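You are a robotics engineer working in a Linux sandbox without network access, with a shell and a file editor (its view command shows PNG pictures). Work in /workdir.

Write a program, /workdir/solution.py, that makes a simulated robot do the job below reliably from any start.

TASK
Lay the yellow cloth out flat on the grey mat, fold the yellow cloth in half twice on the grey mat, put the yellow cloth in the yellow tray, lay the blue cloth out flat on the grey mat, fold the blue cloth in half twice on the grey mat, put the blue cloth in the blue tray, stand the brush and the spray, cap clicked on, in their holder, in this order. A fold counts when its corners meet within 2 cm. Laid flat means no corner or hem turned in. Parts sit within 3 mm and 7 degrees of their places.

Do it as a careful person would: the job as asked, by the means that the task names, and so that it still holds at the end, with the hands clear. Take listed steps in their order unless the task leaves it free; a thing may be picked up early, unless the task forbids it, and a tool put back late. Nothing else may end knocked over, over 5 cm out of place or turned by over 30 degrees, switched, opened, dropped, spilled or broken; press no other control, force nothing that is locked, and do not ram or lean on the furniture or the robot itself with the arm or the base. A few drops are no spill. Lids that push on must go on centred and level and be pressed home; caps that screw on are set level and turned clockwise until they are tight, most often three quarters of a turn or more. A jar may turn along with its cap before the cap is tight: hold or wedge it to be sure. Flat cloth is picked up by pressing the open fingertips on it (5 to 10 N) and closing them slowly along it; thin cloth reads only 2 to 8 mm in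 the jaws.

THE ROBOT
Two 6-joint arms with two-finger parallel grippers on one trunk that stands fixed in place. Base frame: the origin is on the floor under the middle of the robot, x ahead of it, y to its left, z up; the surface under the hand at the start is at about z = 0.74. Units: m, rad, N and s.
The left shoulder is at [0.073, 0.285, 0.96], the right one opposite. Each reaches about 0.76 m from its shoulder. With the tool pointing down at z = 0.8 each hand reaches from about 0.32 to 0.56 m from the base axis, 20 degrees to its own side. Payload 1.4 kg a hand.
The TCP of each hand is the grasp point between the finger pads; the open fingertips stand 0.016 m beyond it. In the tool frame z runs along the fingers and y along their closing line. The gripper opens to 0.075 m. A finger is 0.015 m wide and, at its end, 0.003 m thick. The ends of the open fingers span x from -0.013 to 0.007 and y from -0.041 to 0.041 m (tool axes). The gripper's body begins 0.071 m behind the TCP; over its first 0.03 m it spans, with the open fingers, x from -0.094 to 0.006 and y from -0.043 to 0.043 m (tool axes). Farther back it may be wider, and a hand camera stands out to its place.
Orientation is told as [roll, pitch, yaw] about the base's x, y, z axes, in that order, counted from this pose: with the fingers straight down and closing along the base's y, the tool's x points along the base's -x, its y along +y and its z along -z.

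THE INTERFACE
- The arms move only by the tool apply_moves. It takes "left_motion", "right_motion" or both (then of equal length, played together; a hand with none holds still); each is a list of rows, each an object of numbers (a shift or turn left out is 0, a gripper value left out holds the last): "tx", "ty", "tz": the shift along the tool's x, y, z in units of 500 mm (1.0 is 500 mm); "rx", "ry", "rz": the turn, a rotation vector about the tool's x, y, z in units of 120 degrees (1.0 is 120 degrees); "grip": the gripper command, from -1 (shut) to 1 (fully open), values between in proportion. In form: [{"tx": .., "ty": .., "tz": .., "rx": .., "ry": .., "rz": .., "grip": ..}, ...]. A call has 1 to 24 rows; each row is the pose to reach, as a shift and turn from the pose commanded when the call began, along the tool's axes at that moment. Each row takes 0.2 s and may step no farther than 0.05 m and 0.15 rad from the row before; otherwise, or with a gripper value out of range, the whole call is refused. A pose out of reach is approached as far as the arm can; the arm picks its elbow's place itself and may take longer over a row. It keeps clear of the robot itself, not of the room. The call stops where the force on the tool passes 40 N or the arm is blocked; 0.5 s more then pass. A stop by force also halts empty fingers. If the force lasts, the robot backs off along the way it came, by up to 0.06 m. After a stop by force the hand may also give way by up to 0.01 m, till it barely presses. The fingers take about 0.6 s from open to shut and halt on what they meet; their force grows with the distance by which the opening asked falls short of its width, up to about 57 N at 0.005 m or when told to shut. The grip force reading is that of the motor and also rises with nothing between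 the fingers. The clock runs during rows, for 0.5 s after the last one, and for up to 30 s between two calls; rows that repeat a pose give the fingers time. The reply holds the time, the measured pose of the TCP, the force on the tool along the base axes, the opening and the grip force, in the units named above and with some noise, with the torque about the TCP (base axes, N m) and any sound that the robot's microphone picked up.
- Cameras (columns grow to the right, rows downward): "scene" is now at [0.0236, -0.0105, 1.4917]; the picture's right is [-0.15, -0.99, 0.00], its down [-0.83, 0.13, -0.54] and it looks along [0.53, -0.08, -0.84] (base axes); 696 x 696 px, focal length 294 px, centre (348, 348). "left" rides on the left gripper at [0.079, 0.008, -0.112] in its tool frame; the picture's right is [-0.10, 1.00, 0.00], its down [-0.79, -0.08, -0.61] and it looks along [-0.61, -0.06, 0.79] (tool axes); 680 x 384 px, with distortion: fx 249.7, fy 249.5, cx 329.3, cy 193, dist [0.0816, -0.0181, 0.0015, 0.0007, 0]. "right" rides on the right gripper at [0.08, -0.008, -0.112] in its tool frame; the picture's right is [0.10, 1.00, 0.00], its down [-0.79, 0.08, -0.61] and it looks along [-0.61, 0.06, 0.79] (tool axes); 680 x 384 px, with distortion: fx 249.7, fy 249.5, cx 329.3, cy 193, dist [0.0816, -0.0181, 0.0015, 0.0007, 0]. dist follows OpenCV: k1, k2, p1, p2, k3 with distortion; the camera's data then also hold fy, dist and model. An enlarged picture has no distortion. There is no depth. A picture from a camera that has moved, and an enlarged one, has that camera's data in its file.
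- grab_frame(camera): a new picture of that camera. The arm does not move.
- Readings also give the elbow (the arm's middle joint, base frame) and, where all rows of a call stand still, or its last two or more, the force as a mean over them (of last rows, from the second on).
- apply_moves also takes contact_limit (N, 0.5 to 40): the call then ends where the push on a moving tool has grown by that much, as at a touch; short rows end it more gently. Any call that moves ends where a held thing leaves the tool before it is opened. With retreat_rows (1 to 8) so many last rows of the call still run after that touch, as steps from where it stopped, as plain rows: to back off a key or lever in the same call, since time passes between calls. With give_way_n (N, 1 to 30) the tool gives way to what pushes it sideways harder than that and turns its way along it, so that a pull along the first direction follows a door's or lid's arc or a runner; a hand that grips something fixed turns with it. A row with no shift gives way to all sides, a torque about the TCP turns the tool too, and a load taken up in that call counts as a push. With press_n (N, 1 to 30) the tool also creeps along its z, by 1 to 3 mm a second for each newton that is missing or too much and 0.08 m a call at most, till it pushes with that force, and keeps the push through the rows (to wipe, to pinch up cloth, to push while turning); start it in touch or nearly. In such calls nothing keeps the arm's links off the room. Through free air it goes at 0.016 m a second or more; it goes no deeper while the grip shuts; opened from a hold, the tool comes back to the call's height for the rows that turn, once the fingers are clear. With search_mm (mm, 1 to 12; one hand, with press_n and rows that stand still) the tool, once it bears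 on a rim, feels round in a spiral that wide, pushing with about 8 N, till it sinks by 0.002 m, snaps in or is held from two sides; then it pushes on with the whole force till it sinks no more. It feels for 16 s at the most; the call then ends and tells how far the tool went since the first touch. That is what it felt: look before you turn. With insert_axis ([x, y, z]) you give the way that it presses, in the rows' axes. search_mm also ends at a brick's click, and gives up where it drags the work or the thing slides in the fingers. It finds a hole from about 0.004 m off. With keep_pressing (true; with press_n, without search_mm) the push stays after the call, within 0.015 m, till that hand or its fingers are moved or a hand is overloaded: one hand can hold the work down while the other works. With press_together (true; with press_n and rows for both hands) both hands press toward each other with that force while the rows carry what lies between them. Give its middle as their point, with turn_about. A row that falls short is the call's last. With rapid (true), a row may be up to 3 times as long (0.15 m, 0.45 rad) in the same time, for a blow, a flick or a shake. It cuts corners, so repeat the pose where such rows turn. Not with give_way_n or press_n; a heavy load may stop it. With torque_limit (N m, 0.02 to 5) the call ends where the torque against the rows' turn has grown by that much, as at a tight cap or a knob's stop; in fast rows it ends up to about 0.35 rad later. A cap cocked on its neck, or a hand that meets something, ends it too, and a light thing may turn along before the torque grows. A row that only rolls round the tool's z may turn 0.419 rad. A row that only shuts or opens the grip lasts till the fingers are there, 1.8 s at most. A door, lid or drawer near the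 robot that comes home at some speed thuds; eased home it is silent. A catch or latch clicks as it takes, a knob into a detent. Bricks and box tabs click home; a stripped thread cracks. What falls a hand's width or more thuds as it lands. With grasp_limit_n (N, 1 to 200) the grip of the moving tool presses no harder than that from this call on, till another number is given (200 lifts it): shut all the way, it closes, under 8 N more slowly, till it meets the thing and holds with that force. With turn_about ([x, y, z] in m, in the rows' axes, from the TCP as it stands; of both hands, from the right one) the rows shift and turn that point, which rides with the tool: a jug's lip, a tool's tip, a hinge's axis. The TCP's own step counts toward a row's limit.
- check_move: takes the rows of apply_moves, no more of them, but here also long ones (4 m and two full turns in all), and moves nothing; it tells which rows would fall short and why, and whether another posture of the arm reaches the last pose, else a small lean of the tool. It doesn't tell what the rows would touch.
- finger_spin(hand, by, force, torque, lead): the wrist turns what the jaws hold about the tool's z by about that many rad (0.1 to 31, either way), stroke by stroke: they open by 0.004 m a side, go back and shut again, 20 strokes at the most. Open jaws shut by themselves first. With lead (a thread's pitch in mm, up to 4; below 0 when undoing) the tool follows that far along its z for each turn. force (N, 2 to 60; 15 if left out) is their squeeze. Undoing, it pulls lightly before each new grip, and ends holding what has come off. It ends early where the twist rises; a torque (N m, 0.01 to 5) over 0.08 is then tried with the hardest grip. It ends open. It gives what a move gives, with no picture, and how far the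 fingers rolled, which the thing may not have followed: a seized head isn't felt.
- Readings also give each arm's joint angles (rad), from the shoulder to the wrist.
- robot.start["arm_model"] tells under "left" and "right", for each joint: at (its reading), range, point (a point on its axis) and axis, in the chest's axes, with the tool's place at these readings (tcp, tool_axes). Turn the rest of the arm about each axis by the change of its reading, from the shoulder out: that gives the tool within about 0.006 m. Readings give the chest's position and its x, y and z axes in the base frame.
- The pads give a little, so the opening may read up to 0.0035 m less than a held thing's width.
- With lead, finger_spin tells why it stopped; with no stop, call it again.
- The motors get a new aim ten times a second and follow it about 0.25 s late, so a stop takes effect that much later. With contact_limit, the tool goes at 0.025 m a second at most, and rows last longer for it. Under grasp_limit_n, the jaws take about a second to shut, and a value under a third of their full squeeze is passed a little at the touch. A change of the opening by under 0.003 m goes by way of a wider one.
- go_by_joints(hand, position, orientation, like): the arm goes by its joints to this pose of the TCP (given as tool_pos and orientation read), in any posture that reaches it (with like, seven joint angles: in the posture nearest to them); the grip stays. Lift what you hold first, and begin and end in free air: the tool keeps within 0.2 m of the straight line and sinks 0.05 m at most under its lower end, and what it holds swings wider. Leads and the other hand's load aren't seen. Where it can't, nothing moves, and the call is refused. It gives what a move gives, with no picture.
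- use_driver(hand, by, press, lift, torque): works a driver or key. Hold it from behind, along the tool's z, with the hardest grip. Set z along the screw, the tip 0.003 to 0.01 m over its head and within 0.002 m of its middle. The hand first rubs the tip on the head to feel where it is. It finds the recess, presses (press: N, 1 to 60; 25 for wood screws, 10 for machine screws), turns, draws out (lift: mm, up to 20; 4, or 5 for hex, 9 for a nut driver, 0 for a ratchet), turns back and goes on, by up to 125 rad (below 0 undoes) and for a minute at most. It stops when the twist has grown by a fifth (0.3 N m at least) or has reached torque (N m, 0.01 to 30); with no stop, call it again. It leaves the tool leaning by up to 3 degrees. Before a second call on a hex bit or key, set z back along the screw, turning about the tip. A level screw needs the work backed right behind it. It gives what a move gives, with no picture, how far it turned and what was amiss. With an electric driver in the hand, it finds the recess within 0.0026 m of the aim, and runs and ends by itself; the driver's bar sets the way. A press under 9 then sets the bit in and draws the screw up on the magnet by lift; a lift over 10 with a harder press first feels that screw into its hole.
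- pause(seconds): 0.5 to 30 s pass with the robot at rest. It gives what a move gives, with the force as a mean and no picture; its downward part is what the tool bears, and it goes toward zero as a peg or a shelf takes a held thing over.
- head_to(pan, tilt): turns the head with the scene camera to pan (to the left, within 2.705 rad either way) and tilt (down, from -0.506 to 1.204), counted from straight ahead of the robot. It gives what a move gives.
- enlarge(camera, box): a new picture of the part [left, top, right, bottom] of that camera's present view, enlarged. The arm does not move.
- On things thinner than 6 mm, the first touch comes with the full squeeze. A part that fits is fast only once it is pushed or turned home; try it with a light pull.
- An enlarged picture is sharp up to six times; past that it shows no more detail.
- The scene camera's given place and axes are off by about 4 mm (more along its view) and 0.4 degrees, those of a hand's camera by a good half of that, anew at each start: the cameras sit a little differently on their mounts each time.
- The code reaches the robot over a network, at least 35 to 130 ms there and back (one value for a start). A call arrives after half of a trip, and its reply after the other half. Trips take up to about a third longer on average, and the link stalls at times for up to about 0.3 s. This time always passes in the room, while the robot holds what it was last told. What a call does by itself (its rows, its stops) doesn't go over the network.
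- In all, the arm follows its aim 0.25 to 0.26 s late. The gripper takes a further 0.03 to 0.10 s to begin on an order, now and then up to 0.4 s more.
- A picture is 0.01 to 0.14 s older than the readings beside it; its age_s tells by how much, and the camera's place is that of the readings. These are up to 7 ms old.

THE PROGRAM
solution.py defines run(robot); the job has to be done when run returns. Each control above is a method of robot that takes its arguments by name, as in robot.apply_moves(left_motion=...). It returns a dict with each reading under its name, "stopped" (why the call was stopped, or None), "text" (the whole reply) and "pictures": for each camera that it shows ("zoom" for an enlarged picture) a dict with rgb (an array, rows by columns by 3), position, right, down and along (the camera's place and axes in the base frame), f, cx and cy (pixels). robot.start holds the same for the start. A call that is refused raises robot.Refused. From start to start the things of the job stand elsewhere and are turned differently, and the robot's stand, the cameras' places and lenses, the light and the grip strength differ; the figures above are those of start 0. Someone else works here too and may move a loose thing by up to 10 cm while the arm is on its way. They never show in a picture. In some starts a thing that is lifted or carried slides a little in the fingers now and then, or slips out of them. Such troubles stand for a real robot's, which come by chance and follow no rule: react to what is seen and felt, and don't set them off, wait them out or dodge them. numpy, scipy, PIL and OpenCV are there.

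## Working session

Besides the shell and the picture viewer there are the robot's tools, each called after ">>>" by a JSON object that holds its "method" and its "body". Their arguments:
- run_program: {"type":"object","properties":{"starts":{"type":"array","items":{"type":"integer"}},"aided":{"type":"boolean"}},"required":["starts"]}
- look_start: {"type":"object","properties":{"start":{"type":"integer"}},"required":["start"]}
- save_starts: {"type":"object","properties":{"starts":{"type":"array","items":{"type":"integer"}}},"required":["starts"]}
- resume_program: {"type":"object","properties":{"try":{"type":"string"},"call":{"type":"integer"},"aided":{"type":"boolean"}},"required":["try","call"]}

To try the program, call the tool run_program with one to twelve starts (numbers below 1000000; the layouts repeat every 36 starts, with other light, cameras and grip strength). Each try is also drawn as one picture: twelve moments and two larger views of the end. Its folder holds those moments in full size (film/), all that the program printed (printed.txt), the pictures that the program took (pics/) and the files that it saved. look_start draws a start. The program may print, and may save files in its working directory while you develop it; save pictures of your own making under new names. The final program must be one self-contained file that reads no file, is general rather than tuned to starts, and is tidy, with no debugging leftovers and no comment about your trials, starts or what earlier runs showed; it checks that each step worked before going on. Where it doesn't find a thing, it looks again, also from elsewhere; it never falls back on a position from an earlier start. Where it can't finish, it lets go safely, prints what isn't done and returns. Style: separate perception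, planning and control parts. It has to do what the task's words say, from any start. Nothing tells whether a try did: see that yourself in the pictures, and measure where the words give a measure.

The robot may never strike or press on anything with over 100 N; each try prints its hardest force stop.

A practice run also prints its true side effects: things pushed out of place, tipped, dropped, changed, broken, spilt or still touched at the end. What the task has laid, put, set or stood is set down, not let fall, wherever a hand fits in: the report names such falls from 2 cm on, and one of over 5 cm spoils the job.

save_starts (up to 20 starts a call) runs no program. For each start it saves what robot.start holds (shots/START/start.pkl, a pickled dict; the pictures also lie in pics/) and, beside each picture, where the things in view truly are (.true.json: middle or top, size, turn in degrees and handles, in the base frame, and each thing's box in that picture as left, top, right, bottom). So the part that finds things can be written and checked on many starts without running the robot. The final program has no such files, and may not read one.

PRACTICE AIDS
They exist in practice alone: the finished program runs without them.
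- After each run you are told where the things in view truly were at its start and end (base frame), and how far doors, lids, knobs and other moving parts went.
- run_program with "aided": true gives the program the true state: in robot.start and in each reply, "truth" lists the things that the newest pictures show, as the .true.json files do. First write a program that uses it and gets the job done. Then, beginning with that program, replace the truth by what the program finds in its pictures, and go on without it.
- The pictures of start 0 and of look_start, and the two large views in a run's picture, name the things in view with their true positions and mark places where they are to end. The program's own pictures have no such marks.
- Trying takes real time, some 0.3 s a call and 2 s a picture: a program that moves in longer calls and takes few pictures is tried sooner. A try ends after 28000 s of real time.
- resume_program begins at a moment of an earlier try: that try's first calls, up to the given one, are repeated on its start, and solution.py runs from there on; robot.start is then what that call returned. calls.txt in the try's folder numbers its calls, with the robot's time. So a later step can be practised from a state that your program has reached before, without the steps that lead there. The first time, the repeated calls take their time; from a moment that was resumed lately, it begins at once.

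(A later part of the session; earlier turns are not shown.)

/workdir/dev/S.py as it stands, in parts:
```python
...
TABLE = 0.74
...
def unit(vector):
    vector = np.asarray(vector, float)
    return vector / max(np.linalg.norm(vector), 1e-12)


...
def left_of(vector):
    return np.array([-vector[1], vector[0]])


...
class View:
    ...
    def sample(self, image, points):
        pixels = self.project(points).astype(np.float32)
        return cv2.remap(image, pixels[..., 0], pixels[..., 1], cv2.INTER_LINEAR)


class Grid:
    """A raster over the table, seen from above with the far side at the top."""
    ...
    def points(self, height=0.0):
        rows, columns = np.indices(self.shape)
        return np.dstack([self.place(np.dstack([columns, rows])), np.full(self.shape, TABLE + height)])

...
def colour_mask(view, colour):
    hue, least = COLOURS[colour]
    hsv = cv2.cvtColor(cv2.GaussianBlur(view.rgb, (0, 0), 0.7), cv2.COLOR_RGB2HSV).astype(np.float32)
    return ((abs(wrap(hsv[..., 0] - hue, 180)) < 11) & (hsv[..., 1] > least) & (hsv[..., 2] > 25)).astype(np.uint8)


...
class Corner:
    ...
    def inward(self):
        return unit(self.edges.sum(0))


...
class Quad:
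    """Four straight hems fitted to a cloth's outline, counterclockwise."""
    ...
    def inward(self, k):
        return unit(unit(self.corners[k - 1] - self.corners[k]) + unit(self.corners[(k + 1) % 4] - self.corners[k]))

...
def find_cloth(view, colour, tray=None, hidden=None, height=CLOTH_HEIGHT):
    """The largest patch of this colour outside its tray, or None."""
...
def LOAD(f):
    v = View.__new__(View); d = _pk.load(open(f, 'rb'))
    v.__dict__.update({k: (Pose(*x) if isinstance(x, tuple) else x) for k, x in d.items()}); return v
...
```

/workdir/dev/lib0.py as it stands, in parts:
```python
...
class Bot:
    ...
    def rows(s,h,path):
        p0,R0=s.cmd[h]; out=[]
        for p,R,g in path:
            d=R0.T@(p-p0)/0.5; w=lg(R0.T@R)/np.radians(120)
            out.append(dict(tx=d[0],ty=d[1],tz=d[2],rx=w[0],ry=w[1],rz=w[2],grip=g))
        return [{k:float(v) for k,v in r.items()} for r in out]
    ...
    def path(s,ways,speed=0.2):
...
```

View /tmp/a.png

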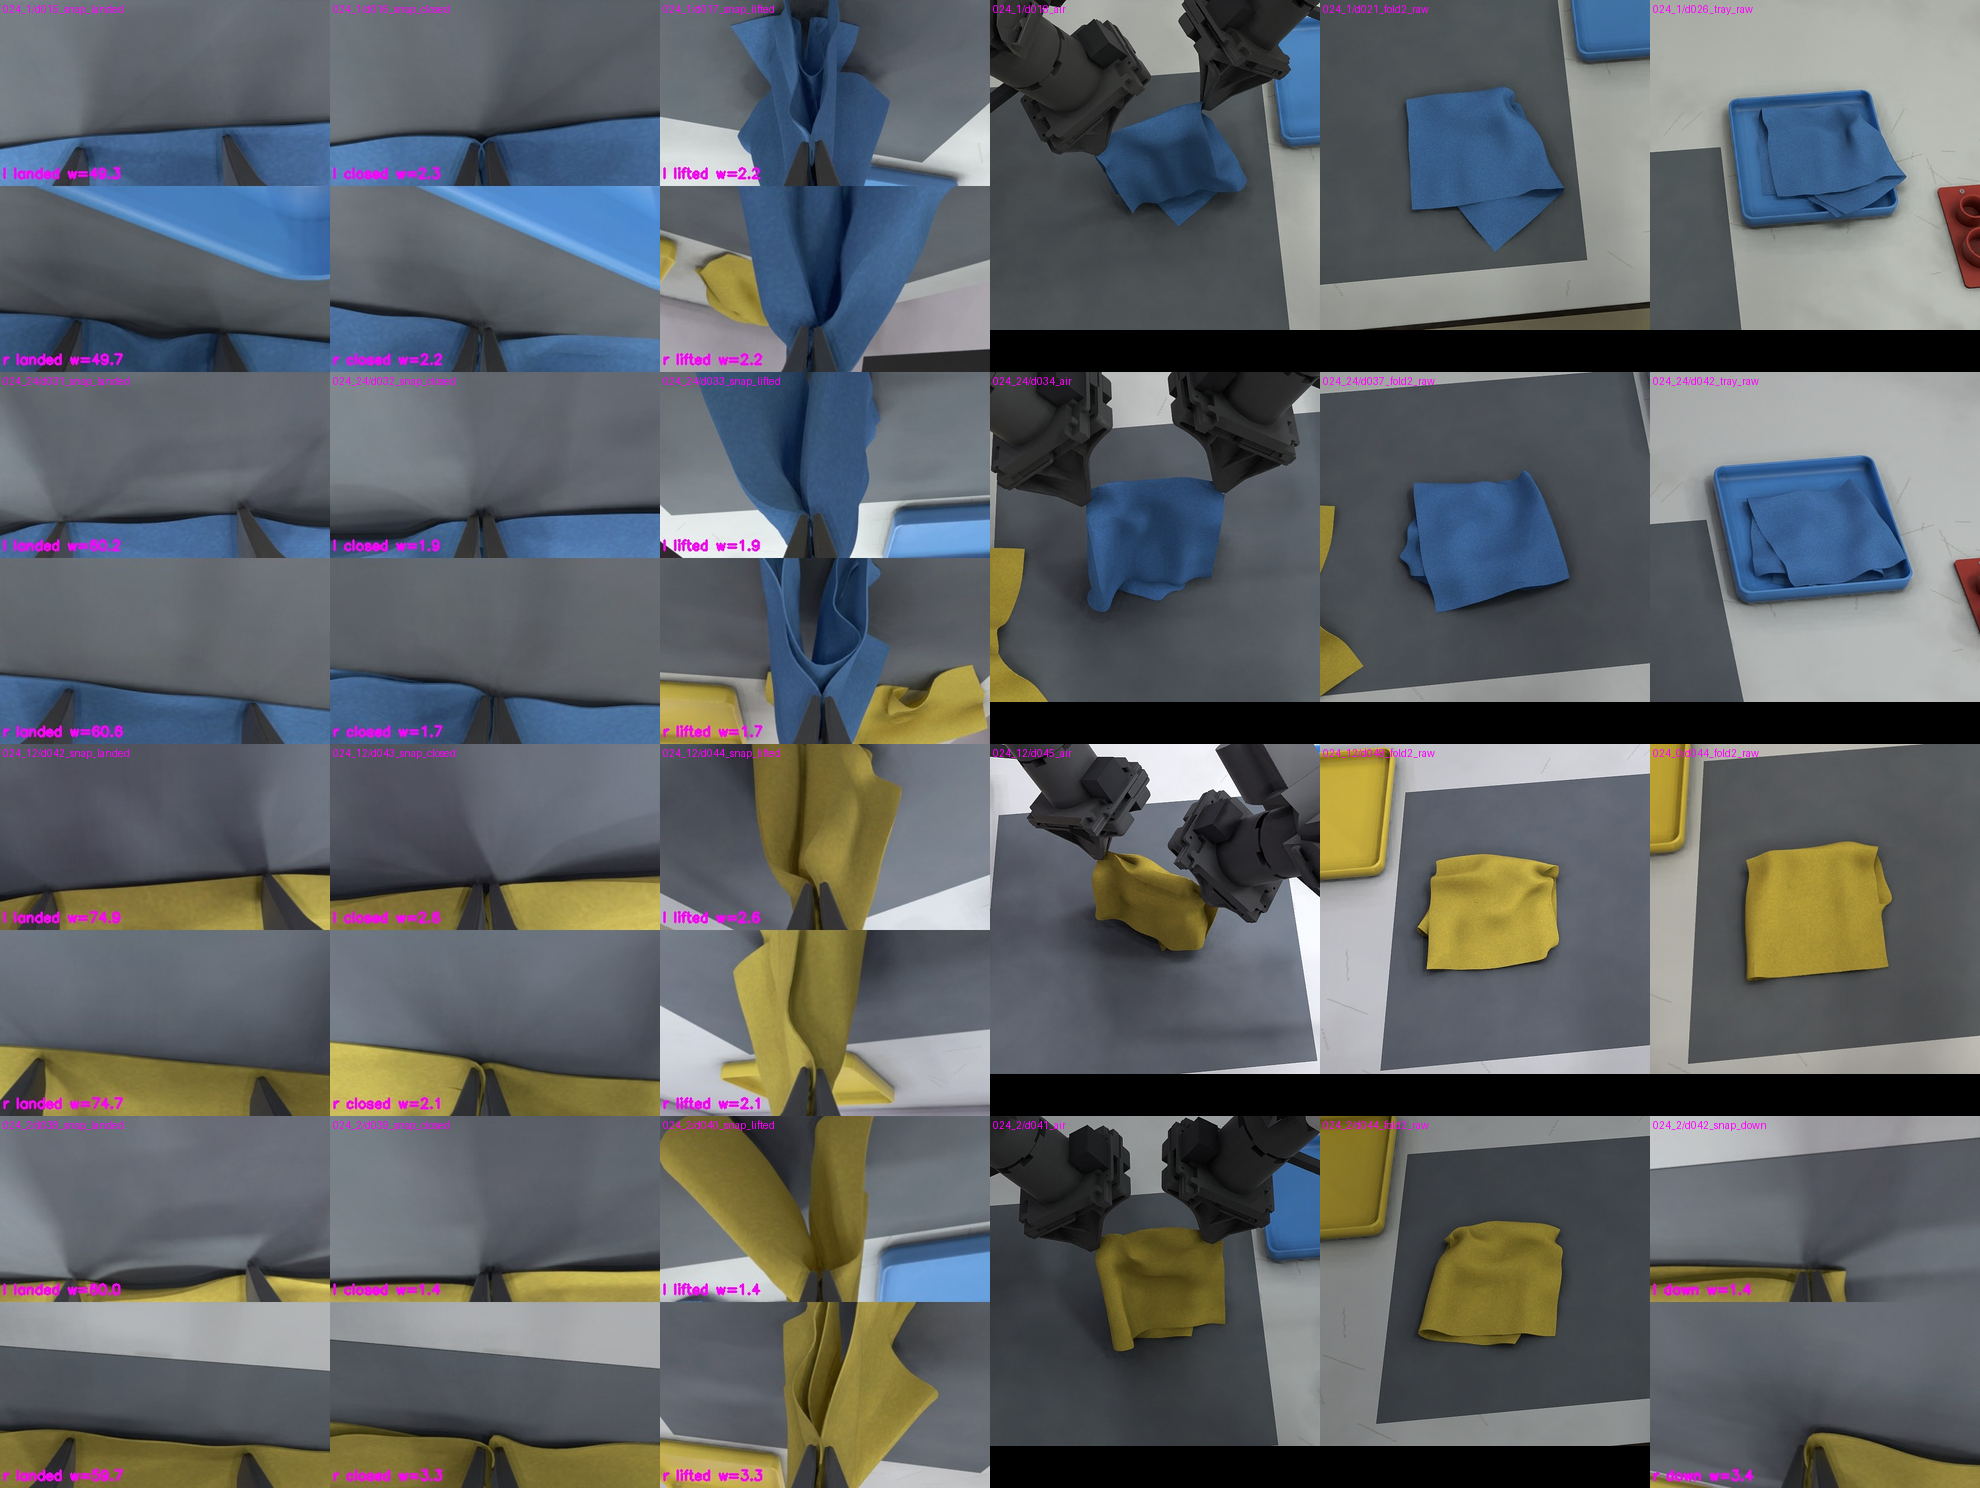

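```bash
cd /workdir && cat > dev/t_stag.py <<'E'
import sys,glob; sys.path.insert(0,'dev')
from S import *
ims=[]
for f in sorted(glob.glob('runs/024_start*/d*_fold1.pk')):
    v=LOAD(f); col='yellow' if colour_mask(v,'yellow').sum()>colour_mask(v,'blue').sum() else 'blue'
    c=find_cloth(v,col); q=Quad(c); k=int(q.lengths.argmax()); u=unit(q.corners[(k+1)%4]-q.corners[k]); n=left_of(u)
    a,b=np.meshgrid(np.arange(-0.145,0.145,0.0005),np.arange(-0.078,0.078,0.0005))
    P=q.middle+a[...,None]*u+b[...,None]*n
    im=v.sample(v.rgb,np.dstack([P,np.full(a.shape,TABLE+0.002)])).astype(np.float32)
    g=im.max(-1); g=np.clip((g/np.median(g[100:200,100:400])-1)*400+170,0,255).astype(np.uint8)
    g=cv2.cvtColor(g,cv2.COLOR_GRAY2BGR); cv2.putText(g,f.split('/')[1][9:]+' '+str(v.rgb.shape[:2])+' f=%d'%v.focal[0],(200,160),0,0.5,(255,0,255),1); ims.append(g)
while len(ims)%3: ims.append(ims[0]*0)
cv2.imwrite('/tmp/a.png',np.vstack([np.hstack(ims[k:k+3]) for k in range(0,len(ims),3)]))
E
python3 dev/t_stag.py
```

```text
(no output)
```

View /tmp/a.png

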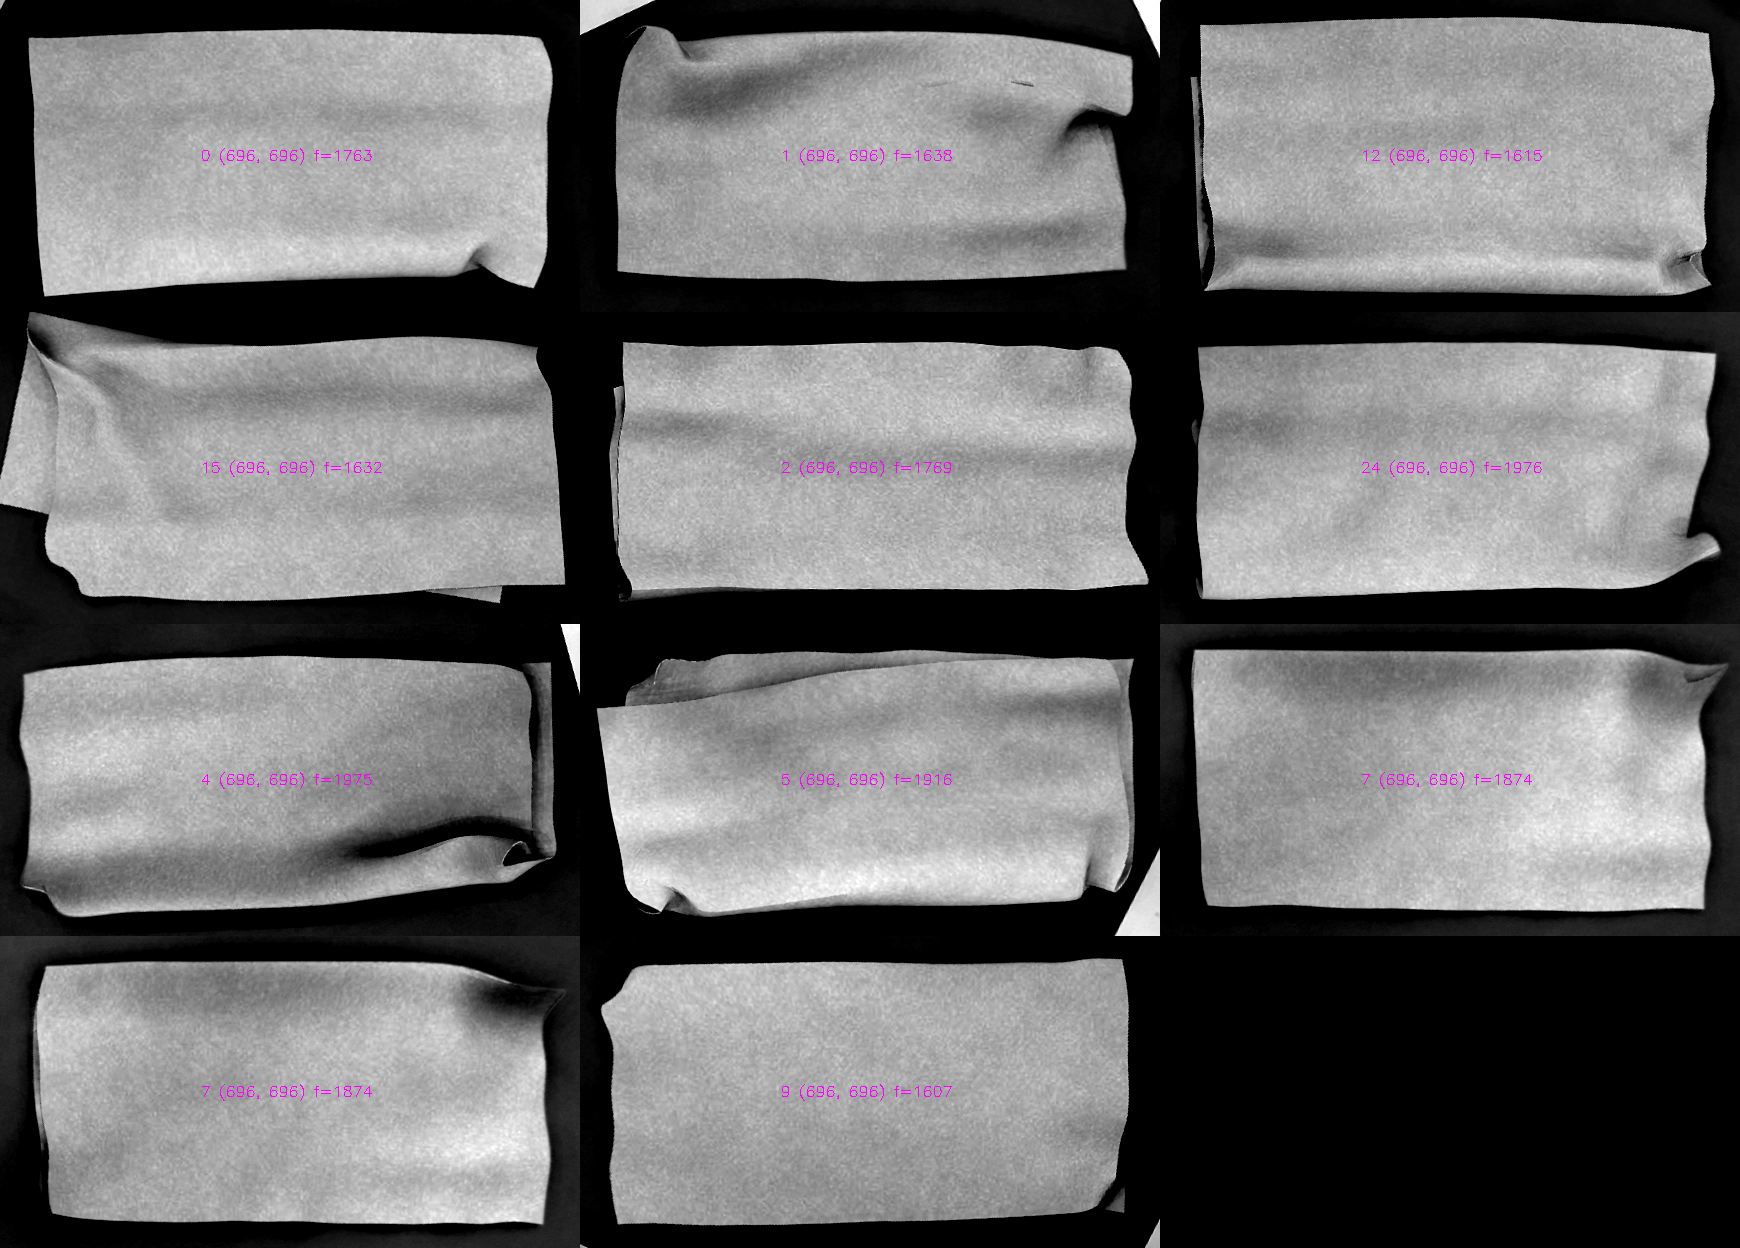

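```bash
cd /workdir && cat > dev/corners.py <<'E'
import sys,glob,re; sys.path.insert(0,'dev')
from S import *
run,starts,pat=sys.argv[1:4]; rows=[]
for s in starts.split(','):
  for f in sorted(glob.glob(f'runs/{run}_start{s}/d*.pk')):
    if not re.search(pat,f): continue
    v=LOAD(f); col='yellow' if colour_mask(v,'yellow').sum()>colour_mask(v,'blue').sum() else 'blue'
    c=find_cloth(v,col); q=Quad(c)
    if c.area<0.055: continue
    ims=[]
    for d in ((1,1),(1,-1),(-1,1),(-1,-1)):
        k=(q.corners@np.array(d)).argmax(); g=Grid(q.corners[k]+0.02*q.inward(k),0.03,0.0005)
        im=v.sample(v.rgb,g.points(0.002)).max(-1).astype(np.float32); ims.append(np.clip((im/np.median(c.top.max(-1)[c.filled>0])-1)*260+180,0,255).astype(np.uint8))
    g=cv2.cvtColor(np.vstack([np.hstack(ims[:2]),np.hstack(ims[2:])]),cv2.COLOR_GRAY2BGR); cv2.putText(g,s+' '+f.split('/')[-1][1:-3],(50,125),0,0.5,(255,0,255),1); rows.append(cv2.copyMakeBorder(g,2,2,2,2,0,value=(0,120,0)))
n=8
while len(rows)%n: rows.append(rows[0]*0)
cv2.imwrite('/tmp/a.png',np.vstack([np.hstack(rows[k:k+n]) for k in range(0,len(rows),n)]))
E
python3 dev/corners.py 024 0,9,12,15,2,24 'laid|stretch|corner_pull|dragged'; for s in 0 9 12 15; do echo == $s; grep -E "SEEN| hem|landed" runs/024_start$s/log.txt | head -24 | cut -c1-110 | awk '/landed/{print "   ", $2,$3,$4,$5; next} /SEEN/{print $3,$4} / hem/{print}' | cut -c1-100; done
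```

```text
== 0
heap d003
    r [0.295 0.171] z=1.0
dragged d005
    l [0.384 0.122] z=1.7
stretch d007
    l [0.502 0.092] z=0.7
stretch d009
 hem [[0.619, 0.062], [0.378, 0.128]] 1.36 inf None
 hem [[0.378, 0.128], [0.331, -0.096]] 0.47 0.12 (np.float64(-1.0), 1.0)
    l [0.408 0.11 ]
laid d014
 hem [[0.565, 0.103], [0.314, 0.12]] 1.5 inf None
 hem [[0.555, -0.143], [0.565, 0.103]] 0.76 0.09 (np.float64(1.0), 1.0)
    l [0.534 0.094] z=-0.3
laid d019
    l [0.429 0.118] z=0.7
fold1 d021
    l [0.452 0.035] z=-0.8
    l [0.454 0.037] z=-1.8
    l [0.451 0.039] z=-2.3
fold2 d029
    l [0.449 0.034] z=-0.2
    l [0.45 0.035] z=-1.8
    l [0.449 0.037] z=-1.8
== 9
heap d003
    l [0.473 0.25 ]
dragged d005
 hem [[0.468, 0.24], [0.327, 0.034]] 1.26 0.28 (np.float64(-1.0), 1.0)
    l [0.484 0.216] z=0.9
laid d010
 hem [[0.358, -0.073], [0.603, -0.068]] 0.31 2.82 (np.float64(-1.0), 1.0)
 hem [[0.616, 0.176], [0.383, 0.181]] 0.3 3.4 (np.float64(-1.0), 1.0)
 hem [[0.603, -0.068], [0.616, 0.176]] 0.1 1.51 (np.float64(1.0), 1.0)
 hem [[0.616, 0.176], [0.363, 0.16]] 0.05 2.66 (np.float64(-1.0), 1.0)
 hem [[0.363, 0.16], [0.358, -0.073]] -0.17 0.01 (np.float64(-1.0), 1.0)
    l [0.392 0.15 ]
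laid d015
 hem [[0.614, 0.18], [0.379, 0.189]] 0.42 3.58 (np.float64(-1.0), 1.0)
 hem [[0.356, -0.071], [0.601, -0.064]] 0.26 2.82 (np.float64(-1.0), 1.0)
 hem [[0.601, -0.064], [0.614, 0.18]] 0.06 1.51 (np.float64(1.0), 1.0)
 hem [[0.614, 0.18], [0.359, 0.167]] 0.05 2.66 (np.float64(-1.0), 1.0)
    l [0.584 0.167] z=2.5
laid d020
    l [0.415 0.077] z=2.0
corner_pull d022
    l [0.465 0.143] z=1.0
fold1 d024
    l [0.5 0.076] z=2.5
== 12
heap d003
    r [0.424 0.223] z=-0.1
dragged d005
 hem [[0.386, 0.201], [0.341, -0.046]] 1.52 0.05 (np.float64(-1.0), 1.0)
    l [0.412 0.187] z=0.3
laid d010
 hem [[0.562, 0.175], [0.307, 0.174]] 1.32 inf None
 hem [[0.307, 0.174], [0.306, -0.078]] 0.85 0.0 (np.float64(-1.0), 1.0)
    l [0.338 0.163] z=0.9
laid d015
 hem [[0.567, 0.176], [0.311, 0.178]] 1.42 inf None
 hem [[0.309, -0.075], [0.553, -0.071]] 0.44 inf None
 hem [[0.311, 0.178], [0.309, -0.075]] 0.3 0.0 (np.float64(-1.0), 1.0)
    l [0.34 0.169] z=0.4
laid d020
 hem [[0.572, 0.171], [0.316, 0.178]] 1.43 inf None
 hem [[0.308, -0.076], [0.553, -0.077]] 0.49 inf None
 hem [[0.553, -0.077], [0.572, 0.171]] 0.32 0.1 (np.float64(1.0), 1.0)
    l [0.541 0.163] z=1.0
laid d025
    l [ 0.345 -0.085]
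stretch d027
 hem [[0.563, 0.169], [0.332, 0.161]] 1.15 inf None
 hem [[0.343, -0.097], [0.58, -0.08]] 1.14 3.71 (np.float64(1.0), 1.0)
== 15
heap d003
    l [0.383 0.401] z=1.9
    l [0.38 0.401] z=1.0
dragged d005
    l [0.604 0.197] z=3.1
stretch d007
 hem [[0.646, 0.254], [0.408, 0.326]] 1.09 inf None
 hem [[0.568, 0.02], [0.646, 0.254]] 0.35 inf None
 hem [[0.408, 0.326], [0.341, 0.108]] 0.32 0.11 (np.float64(-1.0), 1.0)
    l [0.433 0.309] z=1.0
laid d012
 hem [[0.605, 0.265], [0.356, 0.259]] 1.2 inf None
 hem [[0.613, 0.017], [0.605, 0.265]] 0.63 inf None
 hem [[0.356, 0.259], [0.362, 0.024]] -0.15 0.01 (np.float64(-1.0), 1.0)
    l [0.385 0.251] z=0.8
laid d017
 hem [[0.607, 0.257], [0.357, 0.261]] 1.24 inf None
 hem [[0.606, 0.008], [0.607, 0.257]] 0.71 1.68 (np.float64(1.0), 1.0)
    l [0.58 0.247] z=2.3
laid d022
    l [0.457 0.255] z=1.3
fold1 d024
 hem [[0.33, 0.152], [0.531, 0.024]] 0.27 inf None
 hem [[0.63, 0.131], [0.404, 0.246]] 0.16 inf None
```

View /tmp/a.png

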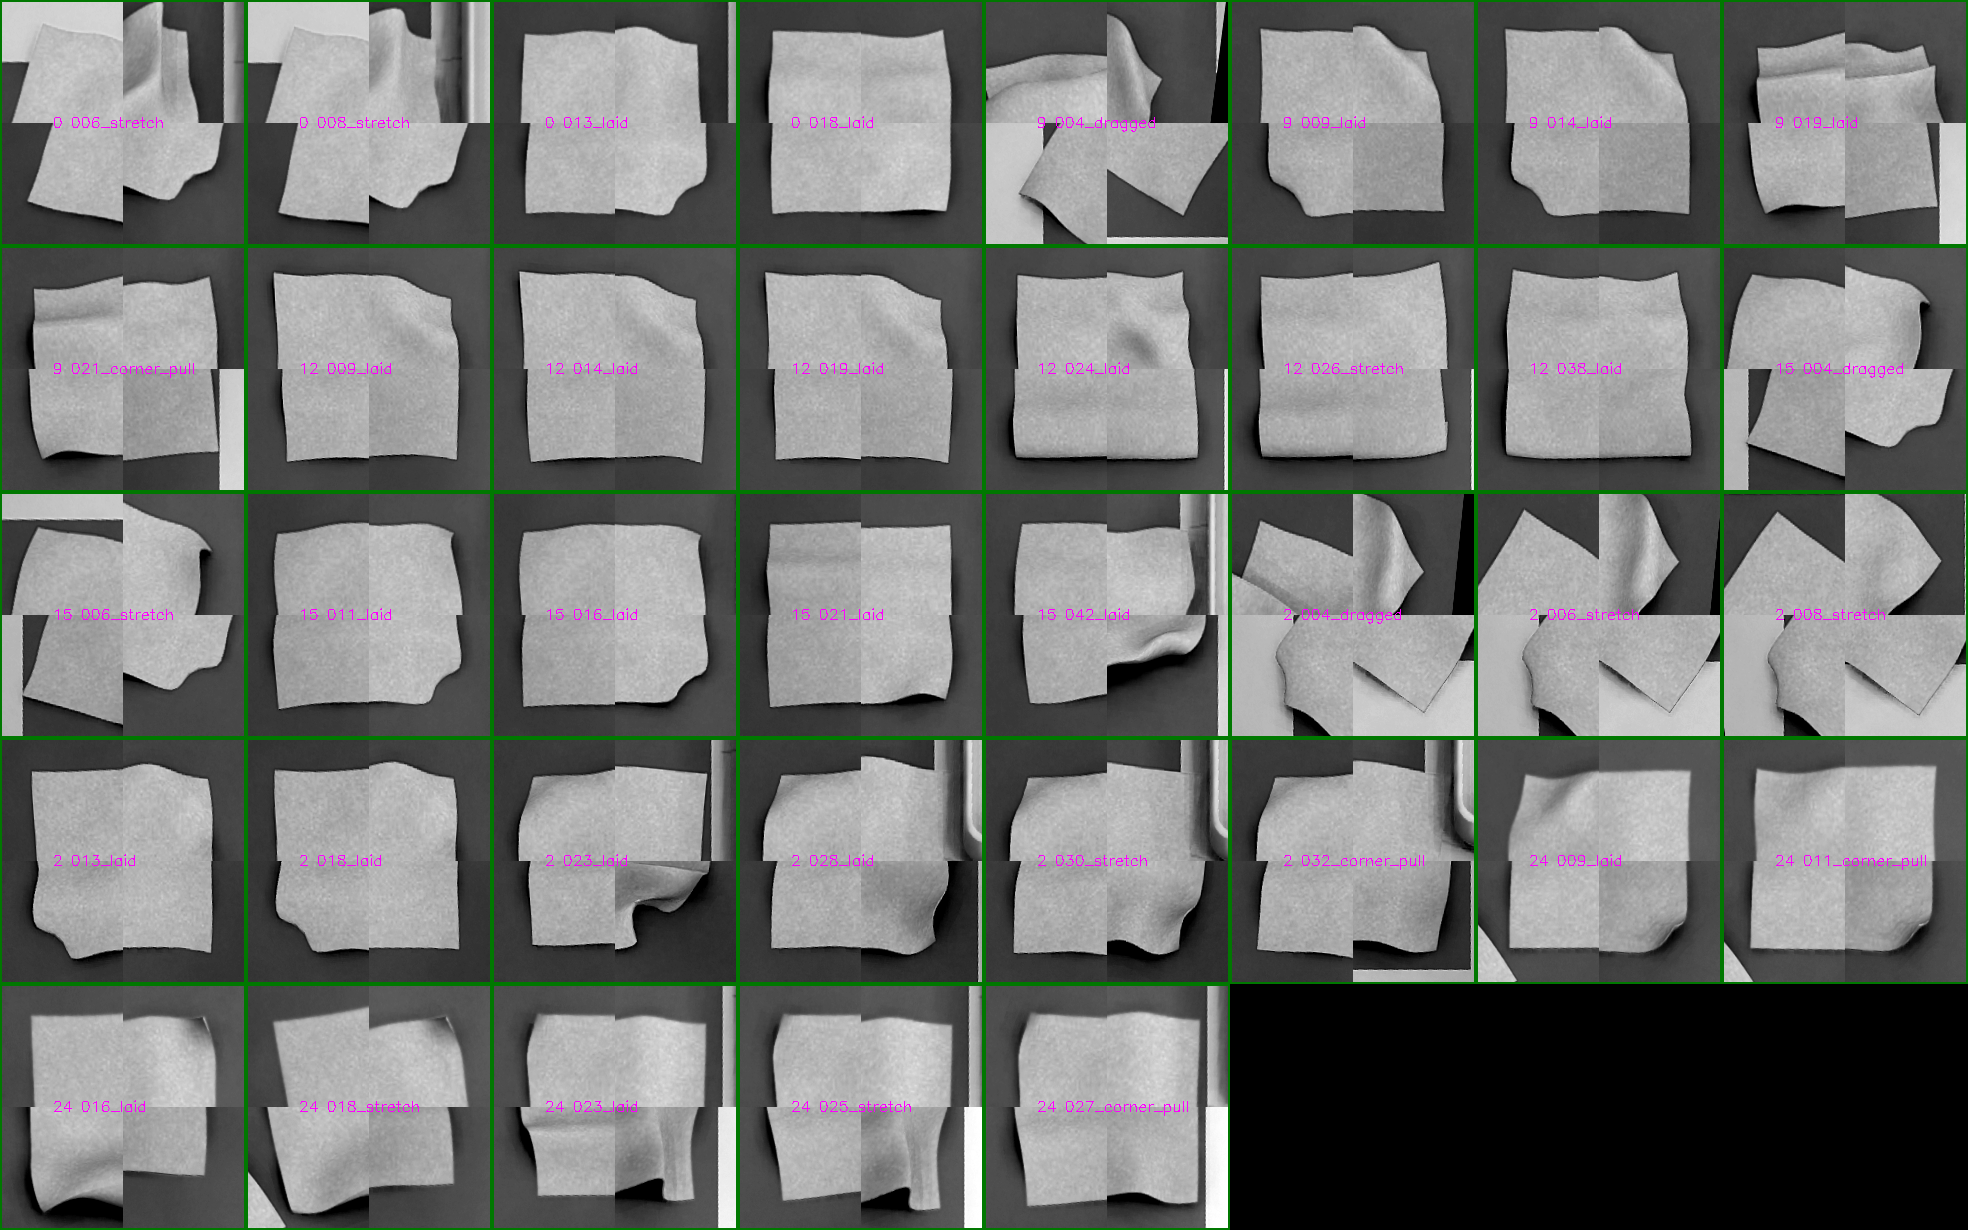

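```bash
cd /workdir && cat src/50_control.py src/60_setup.py; head -12 runs/024_start0/log.txt | cut -c1-400; which gcc cc g++ clang; python3 -c "import numba" 
```

```text
# ----------------------------------------------------------------------------
# Control: moves, cameras and touches
# ----------------------------------------------------------------------------

ROW_TIME, MAX_ROWS = 0.2, 24


def grip_value(opening):
    return float(np.clip(2 * opening / FULL_OPENING - 1, -1, 1))


class Motion:
    """Moves the hands between true poses, keeping track of what is commanded."""

    def __init__(self, robot):
        self.robot = robot
        self.reply = robot.start
        self.arms = {hand: Arm(hand) for hand in HANDS}
        self.command = {hand: self.reading(hand) for hand in HANDS}
        self.adrift = dict.fromkeys(HANDS, False)
        self.opening = {hand: FULL_OPENING if self.width(hand) > 0.07 else self.width(hand) for hand in HANDS}

    def call(self, name, **arguments):
        reply = getattr(self.robot, name)(**arguments)
        if "left_tool_pos" in reply:
            self.reply = reply
        return reply

    def reading(self, hand):
        turn = Rotation.from_euler("xyz", self.reply[hand + "_orientation"]).as_matrix()
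        return Pose(np.array(self.reply[hand + "_tool_pos"], float), turn @ POINTING_DOWN)

    def pose(self, hand):
        return self.arms[hand].true_pose(self.reading(hand))

    def width(self, hand):
        return self.reply[hand + "_gripper_width"]

    def force(self, hand):
        return np.array(self.reply[hand + "_force"], float)

    def _rows(self, hand, steps):
        start, rows = self.command[hand], []
        for pose, opening in steps:
            shift = start.R.T @ (pose.p - start.p) / 0.5
            turn = rot_vector(start.R.T @ pose.R) / np.radians(120)
            values = map(float, (*shift, *turn, grip_value(opening)))
            rows.append(dict(zip(("tx", "ty", "tz", "rx", "ry", "rz", "grip"), values)))
        return rows

    def _short_rows(self, rows, scale):
        """The rows cut up so that none steps too far, each with the number of the row that it came from."""
        last, result = self.command, []
        for number, row in enumerate(rows):
            poses = {hand: self.arms[hand].within_reach(pose) for hand, (pose, _) in row.items()}
            count = 1 + int(max(max(norm(pose.p - last[hand].p) / 0.049, norm(rot_vector(last[hand].R.T @ pose.R)) / 0.147)
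                                for hand, pose in poses.items()) / scale)
            result += [(number, {hand: (last[hand].towards(pose, (k + 1) / count), row[hand][1]) for hand, pose in poses.items()})
                       for k in range(count)]
            last = poses
        return result

    def play(self, steps, persist=False, **options):
        """Run rows of (commanded pose, opening) per hand. Returns why they ended early, or None.

        With persist they go on after a row that falls short or in which the jaws come up empty.
        """
        rows = [{hand: way[min(k, len(way) - 1)] for hand, way in steps.items()} for k in range(max(map(len, steps.values())))]
        while rows:
            short = self._short_rows(rows, 3 if options.get("rapid") else 1)
            numbers, part = zip(*short[:MAX_ROWS])
            reply = self.call("apply_moves", **{hand + "_motion": self._rows(hand, [row[hand] for row in part])
                                                for hand in steps}, **options)
            cut = reply["stopped"] or " ".join(f"{key} {reply[key]}" for key in reply if "out of reach" in key)
            row = re.search(r"row (\d+)", cut)
            done = int(np.clip(int(row.group(1)), 1, len(part))) if row else len(part)
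            for hand in steps:
                self.command[hand], self.opening[hand] = part[done - 1][hand]
                if reply["stopped"] or f"{hand} hand" in cut:
                    self.command[hand] = self.reading(hand)
                    self.adrift[hand] |= not reply["stopped"]
            if cut and not (persist and ("out of reach" in cut or "left the tool" in cut)):
                return cut
            rows = rows[numbers[done - 1] + 1:] if cut else [row for _, row in short[MAX_ROWS:]]
        return None

    def resume_command(self, hand):
        """After a row has fallen short, command the present pose anew so that it is known again."""
        if self.adrift[hand]:
            command = self.command[hand]
            angles = Rotation.from_matrix(command.R @ POINTING_DOWN).as_euler("xyz")
            try:
                self.call("go_by_joints", hand=hand, position=command.p.tolist(), orientation=angles.tolist(),
                          like=list(self.reply[hand + "_joint angles"]))
                self.adrift[hand] = False
            except self.robot.Refused:
                pass

    def steps(self, ways, speed, openings=None, leads=None):
        """Rows through the true poses in ways, all hands passing theirs together."""
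        rows = {hand: [] for hand in ways}
        last, passed = dict(self.command), {hand: self.reading(hand) for hand in ways}
        for poses in zip(*ways.values()):
            aims = {hand: self.arms[hand].reading_for(pose) for hand, pose in zip(ways, poses)}
            goal = {hand: aim.led(leads[hand]) if leads else self.arms[hand].overcoming(passed[hand], aim)
                    for hand, aim in aims.items()}
            passed = aims
            count = max(max(norm(goal[hand].p - last[hand].p) / (speed * ROW_TIME),
                            norm(rot_vector(last[hand].R.T @ goal[hand].R)) / 0.14) for hand in ways)
            count = max(1, int(np.ceil(count)))
            for hand in ways:
                opening = (openings or {}).get(hand, self.opening[hand])
                rows[hand] += [(last[hand].towards(goal[hand], (k + 1) / count), opening) for k in range(count)]
            last.update(goal)
        return rows

    def move(self, ways, speed=0.22, openings=None, leads=None, **options):
        return self.play(self.steps(ways, speed, openings, leads), **options)

    def travel(self, ways, openings=None, **options):
        """Go through these true poses in free air, turning the joints evenly."""
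        rows = {hand: [] for hand in ways}
        last = {hand: self.arms[hand].joints(self.command[hand]) for hand in ways}
        for poses in zip(*ways.values()):
            goal = {hand: self.arms[hand].joints(self.arms[hand].reading_for(pose)) for hand, pose in zip(ways, poses)}
            for count in itertools.count(1):
                part = {hand: [self.arms[hand].chain(q)[0] for q in np.linspace(last[hand], goal[hand], count + 1)]
                        for hand in ways}
                if all(norm(b.p - a.p) < 0.06 and norm(rot_vector(a.R.T @ b.R)) < 0.24
                       for way in part.values() for a, b in zip(way, way[1:])):
                    break
            for hand in ways:
                rows[hand] += [(pose, (openings or {}).get(hand, self.opening[hand])) for pose in part[hand][1:]]
            last = goal
        return self.play({hand: way + way[-1:] for hand, way in rows.items()}, rapid=True, **options)

    def lead(self, hand):
        """How far the command is ahead of the reading."""
        command, reading = self.command[hand], self.reading(hand)
        return Pose(command.p - reading.p, command.R @ reading.R.T)

    def press(self, poses, force):
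        """From just above, press down at these true poses. Returns the leads that keep the push."""
        lags = {hand: self.lead(hand) for hand in poses}
        leads = {hand: lags[hand].led(self.arms[hand].give(pose, -force * UP)) for hand, pose in poses.items()}
        rows = self.steps({hand: [pose] for hand, pose in poses.items()}, 0.1, leads=lags)
        for hand, pose in poses.items():
            touch, opening = rows[hand][-1]
            push = self.arms[hand].reading_for(pose).led(leads[hand])
            rows[hand] += [(touch, opening), (push, opening)]
        self.play(rows)
        return leads

    def settle(self, goals, reach=0.0015, turn=0.006, tries=4):
        """Push the commands on until the hands, which trail them, stand at these true poses."""
        goals = {hand: self.arms[hand].reading_for(pose) for hand, pose in goals.items()}
        for _ in range(tries):
            steps = {}
            for hand, goal in goals.items():
                arm, now = self.arms[hand], self.reading(hand)
                if norm(goal.tip - now.tip) > reach or norm(rot_vector(goal.R @ now.R.T)) > turn:
                    q, aimed = arm.joints(now), arm.joints(self.command[hand])
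                    error = np.clip(arm.joints(goal) - q, -0.03, 0.03)
                    lead = np.sign(error) * np.clip(np.sign(error) * (aimed - q), 0.6 * arm.LAG, 3 * arm.LAG)
                    aim = arm.chain(np.where(abs(error) > min(0.0012, reach), q + error + lead, aimed))[0]
                    steps[hand] = [(aim, self.opening[hand])]
            if not steps:
                return None
            cut = self.play(steps)
            if cut:
                return cut
        return None

    def grip(self, openings, rows=1, **options):
        """Take the jaws to these openings evenly, with the hands standing still."""
        return self.play({hand: [(self.command[hand], self.opening[hand] + (goal - self.opening[hand]) * (k + 1) / rows)
                                 for k in range(rows)] for hand, goal in openings.items()}, **options)


class Cameras:
    """Takes pictures and gives them their cameras' true poses."""

    def __init__(self, motion):
        self.motion = motion
        self.correction = Pose(np.zeros(3), np.eye(3))
        self.wide, self.head = {}, None

    def _take(self, camera, name, **arguments):
        reply = self.motion.call(name, camera=camera, **arguments)
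        view = View(next(iter(reply["pictures"].values())))
        if camera == "scene":
            view.pose = Pose(view.told.p + self.correction.p, self.correction.R @ view.told.R)
        else:
            view.pose = self.motion.arms[camera].true_camera(self.motion.reading(camera), view.told)
        return view

    def whole(self, camera):
        self.wide[camera] = self._take(camera, "grab_frame")
        return self.wide[camera]

    def enlarged(self, camera, box):
        return self._take(camera, "enlarge", box=[int(round(v)) for v in box])

    def scene(self, places, border=0.0, height=0.0):
        """An enlarged scene picture that holds these places on the table."""
        wide = self.wide["scene"]
        corners = [at(place + border * corner, z) for place in np.atleast_2d(places)
                   for corner in SQUARE for z in (0.0, height)]
        pixels = wide.project(corners)
        size = len(wide.rgb)
        half = float(np.clip(np.ptp(pixels, axis=0).max() / 2, size / 12, size / 2))
        middle = np.clip((pixels.min(0) + pixels.max(0)) / 2, half, size - half)
        return self.enlarged("scene", [*(middle - half), *(middle + half)])

    def glance(self, find):
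        """Turn the head this way and that until find(view) gives something, and turn it back."""
        pan, tilt = self.head
        for more_pan, more_tilt in ((0.0, 0.0), (0.4, -0.1), (-0.4, -0.1)):
            self.motion.call("head_to", pan=pan + more_pan, tilt=tilt + more_tilt)
            found = find(self.enlarged("scene", [140, 140, 556, 556]))
            if found:
                break
        self.motion.call("head_to", pan=pan, tilt=tilt)
        return found

    def close_up(self, hand, points):
        """An enlarged picture from a hand that holds these points."""
        wide = self.whole(hand)
        pixels, size = wide.project(points), np.array(wide.rgb.shape[1::-1])
        half = size / 2 * np.clip((np.ptp(pixels, axis=0) / size).max(), 0.25, 0.7)
        middle = np.clip((pixels.min(0) + pixels.max(0)) / 2, half, size - half)
        return self.enlarged(hand, [*(middle - half), *(middle + half)])


def by_hand(way):
    """A list of poses per hand, from a list of steps that each give every hand's pose."""
    return {hand: [step[hand] for step in way] for hand in way[0]}


class Hands:
    """Takes the hands between their parking places and the work."""

    def __init__(self, motion, cameras, room):
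        self.motion, self.cameras, self.room = motion, cameras, room

    def approach(self, poses, openings=None):
        """Whether the hands got from their parking places to these poses."""
        via = self.room.way_in(poses)
        return via is not None and not self.motion.travel(by_hand(via + [poses]), openings, persist=True)

    def park(self, hands, rise=0.0):
        motion, poses = self.motion, {hand: self.motion.pose(hand) for hand in hands}
        if rise:
            poses = {hand: self.room.raised(hand, pose, rise * UP) or pose.moved(rise * UP) for hand, pose in poses.items()}
            motion.move(by_hand([poses]), speed=0.15, persist=True)
        parked, via = {hand: parking_pose(hand) for hand in hands}, self.room.way_in(poses)
        if via is None and len(hands) > 1:
            for hand in sorted(hands, key=lambda hand: poses[hand].p[0]):
                self.park([hand])
            return
        motion.travel(by_hand((via or []) + [parked]), persist=True)
        for hand in hands:
            motion.resume_command(hand)

def sighting_poses(arm, mat):
    """Hand poses of varied posture from which the camera sees most of the mat."""
    wishes = [(-0.16, 0.08, 0.20, 0.1, 0.15), (-0.08, 0.07, 0.15, 1.3, 0.15), (-0.05, 0.10, 0.13, 0.7, 0.45),
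              (-0.14, -0.04, 0.16, 0.0, 0.35), (-0.02, 0.00, 0.13, 1.0, 0.10), (-0.12, 0.02, 0.21, 0.6, 0.20),
              (-0.10, 0.13, 0.14, 0.9, 0.05)]
    poses = []
    for x, y, height, yaw, lean in wishes:
        point = at(mat.place([x, y * arm.side]), height)
        point[0] = max(point[0], 0.26)
        options = (Pose(point, tool_axes(-arm.side * yaw, lean + more)) for more in np.arange(0, 0.5, 0.05))
        poses += list(itertools.islice((pose for pose in options if arm.margin(pose) > 0.15), 1))
    return poses


def set_up(motion, cameras):
    """Clear the view, find the mat and calibrate the scene camera and both arms against it."""
    motion.move({hand: [parking_pose(hand)] for hand in HANDS}, openings=dict.fromkeys(HANDS, FULL_OPENING))
    for pan, tilt in ((-0.1, 1.0), (0.1, 0.9), (-0.3, 0.9)):
        motion.call("head_to", pan=pan, tilt=tilt)
        mat = find_mat(cameras.whole("scene"))
        view = mat and cameras.scene(mat.middle, MAT_HALF + 0.04)
        fit = mat and fit_camera_to_mat(view, mat, (25, 12, 5, 3))
        if fit:
            break
    else:
        raise Failed("the mat was not found")
    cameras.head = pan, tilt
    shift = (view.told.p - fit[0].p) * [1, 1, 0]
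    mat.middle = mat.middle + shift[:2]
    cameras.correction = Pose(fit[0].p + shift - view.told.p, fit[0].R @ view.told.R.T)
    cameras.wide["scene"].pose = fit[0].moved(shift)
    for hand in HANDS:
        arm, sightings = motion.arms[hand], []
        fingertips = fingertip_gaps(cameras.enlarged(hand, [250, 120, 420, 216]), motion.reading(hand),
                                    motion.width(hand))
        for pose in sighting_poses(arm, mat):
            motion.travel({hand: [pose]})
            view = cameras.whole(hand)
            fit = fit_camera_to_mat(view, mat, (32, 15, 6, 3), gripper_shadow(view))
            if fit:
                sightings.append(Sighting(motion.reading(hand), view.told, *fit))
                arm.errors = fit_arm_errors(arm, sightings, fingertips)
        DBG(hand, len(sightings), 'sightings, last err', fit and np.degrees(rot_vector(fit[0].R @ view.pose.R.T)).round(2), fit and ((fit[0].p - view.pose.p) * 1e3).round(1), bool(fingertips))
        if len(sightings) < 3:
            raise Failed(f"the {hand} camera does not see the mat")
        motion.travel({hand: [parking_pose(hand)]})
    return mat

left 7 sightings, last err [-0.24 -0.57  0.08] [-2.1  0.4 -2.6] True
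right 7 sightings, last err [ 0.   -0.18  0.04] [-0.4  0.7 -0.4] True
Square(middle=array([0.4346, 0.0113]), yaw=0.0) ('yellow', 0.01, 0.045) [#36 t=41.9 real=94]
look {'brush': [0.4978, -0.5019, 0.0], 'spray': [0.374, -0.5383, 0.0], 'cap': [0.328, -0.3132, 0.0]} [#40 t=41.9 real=105]
SEEN yellow heap d003 A=293 len [167, 227, 130, 194] cgap [23, 23, 15, 16] hgap 20 tips [0.0, 0.0, 0.0, 0.0] over 164 [#42 t=41.9 real=109]
STATE 0
 drag right [0.293 0.17 ] [ 0.555 -0.109  0.752] 4
 undisturbed True
 landed r [0.295 0.171] z=1.0 tilt=0.5 w=39.9 g=0 F=[ 5.  8. 10.] t=50.9 #46 miss [[1.8, 0.9]]
 closed r [0.295 0.172] z=0.8 tilt=0.4 w=2.0 g=9 F=[-2. -3. 10.] t=53.5 #47
 carried r [ 0.553 -0.108] z=12.0 tilt=2.4 w=2.0 g=9 F=[-3. -0.  0.] t=57.9 #48
SEEN yellow dragged d005 A=475 len [253, 222, 177, 251] cgap [19, 24, 6, 9] hgap 14 tips [0.0, 0.0, 0.0, 0.9] over -21 [#53 t=63.0 real=152]which: no gcc in (/usr/local/sbin:/usr/local/bin:/usr/sbin:/usr/bin:/sbin:/bin)
which: no cc in (/usr/local/sbin:/usr/local/bin:/usr/sbin:/usr/bin:/sbin:/bin)
which: no g++ in (/usr/local/sbin:/usr/local/bin:/usr/sbin:/usr/bin:/sbin:/bin)
which: no clang in (/usr/local/sbin:/usr/local/bin:/usr/sbin:/usr/bin:/sbin:/bin)
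Traceback (most recent call last):
  File "<string>", line 1, in <module>
    import numba
ModuleNotFoundError: No module named 'numba'
```

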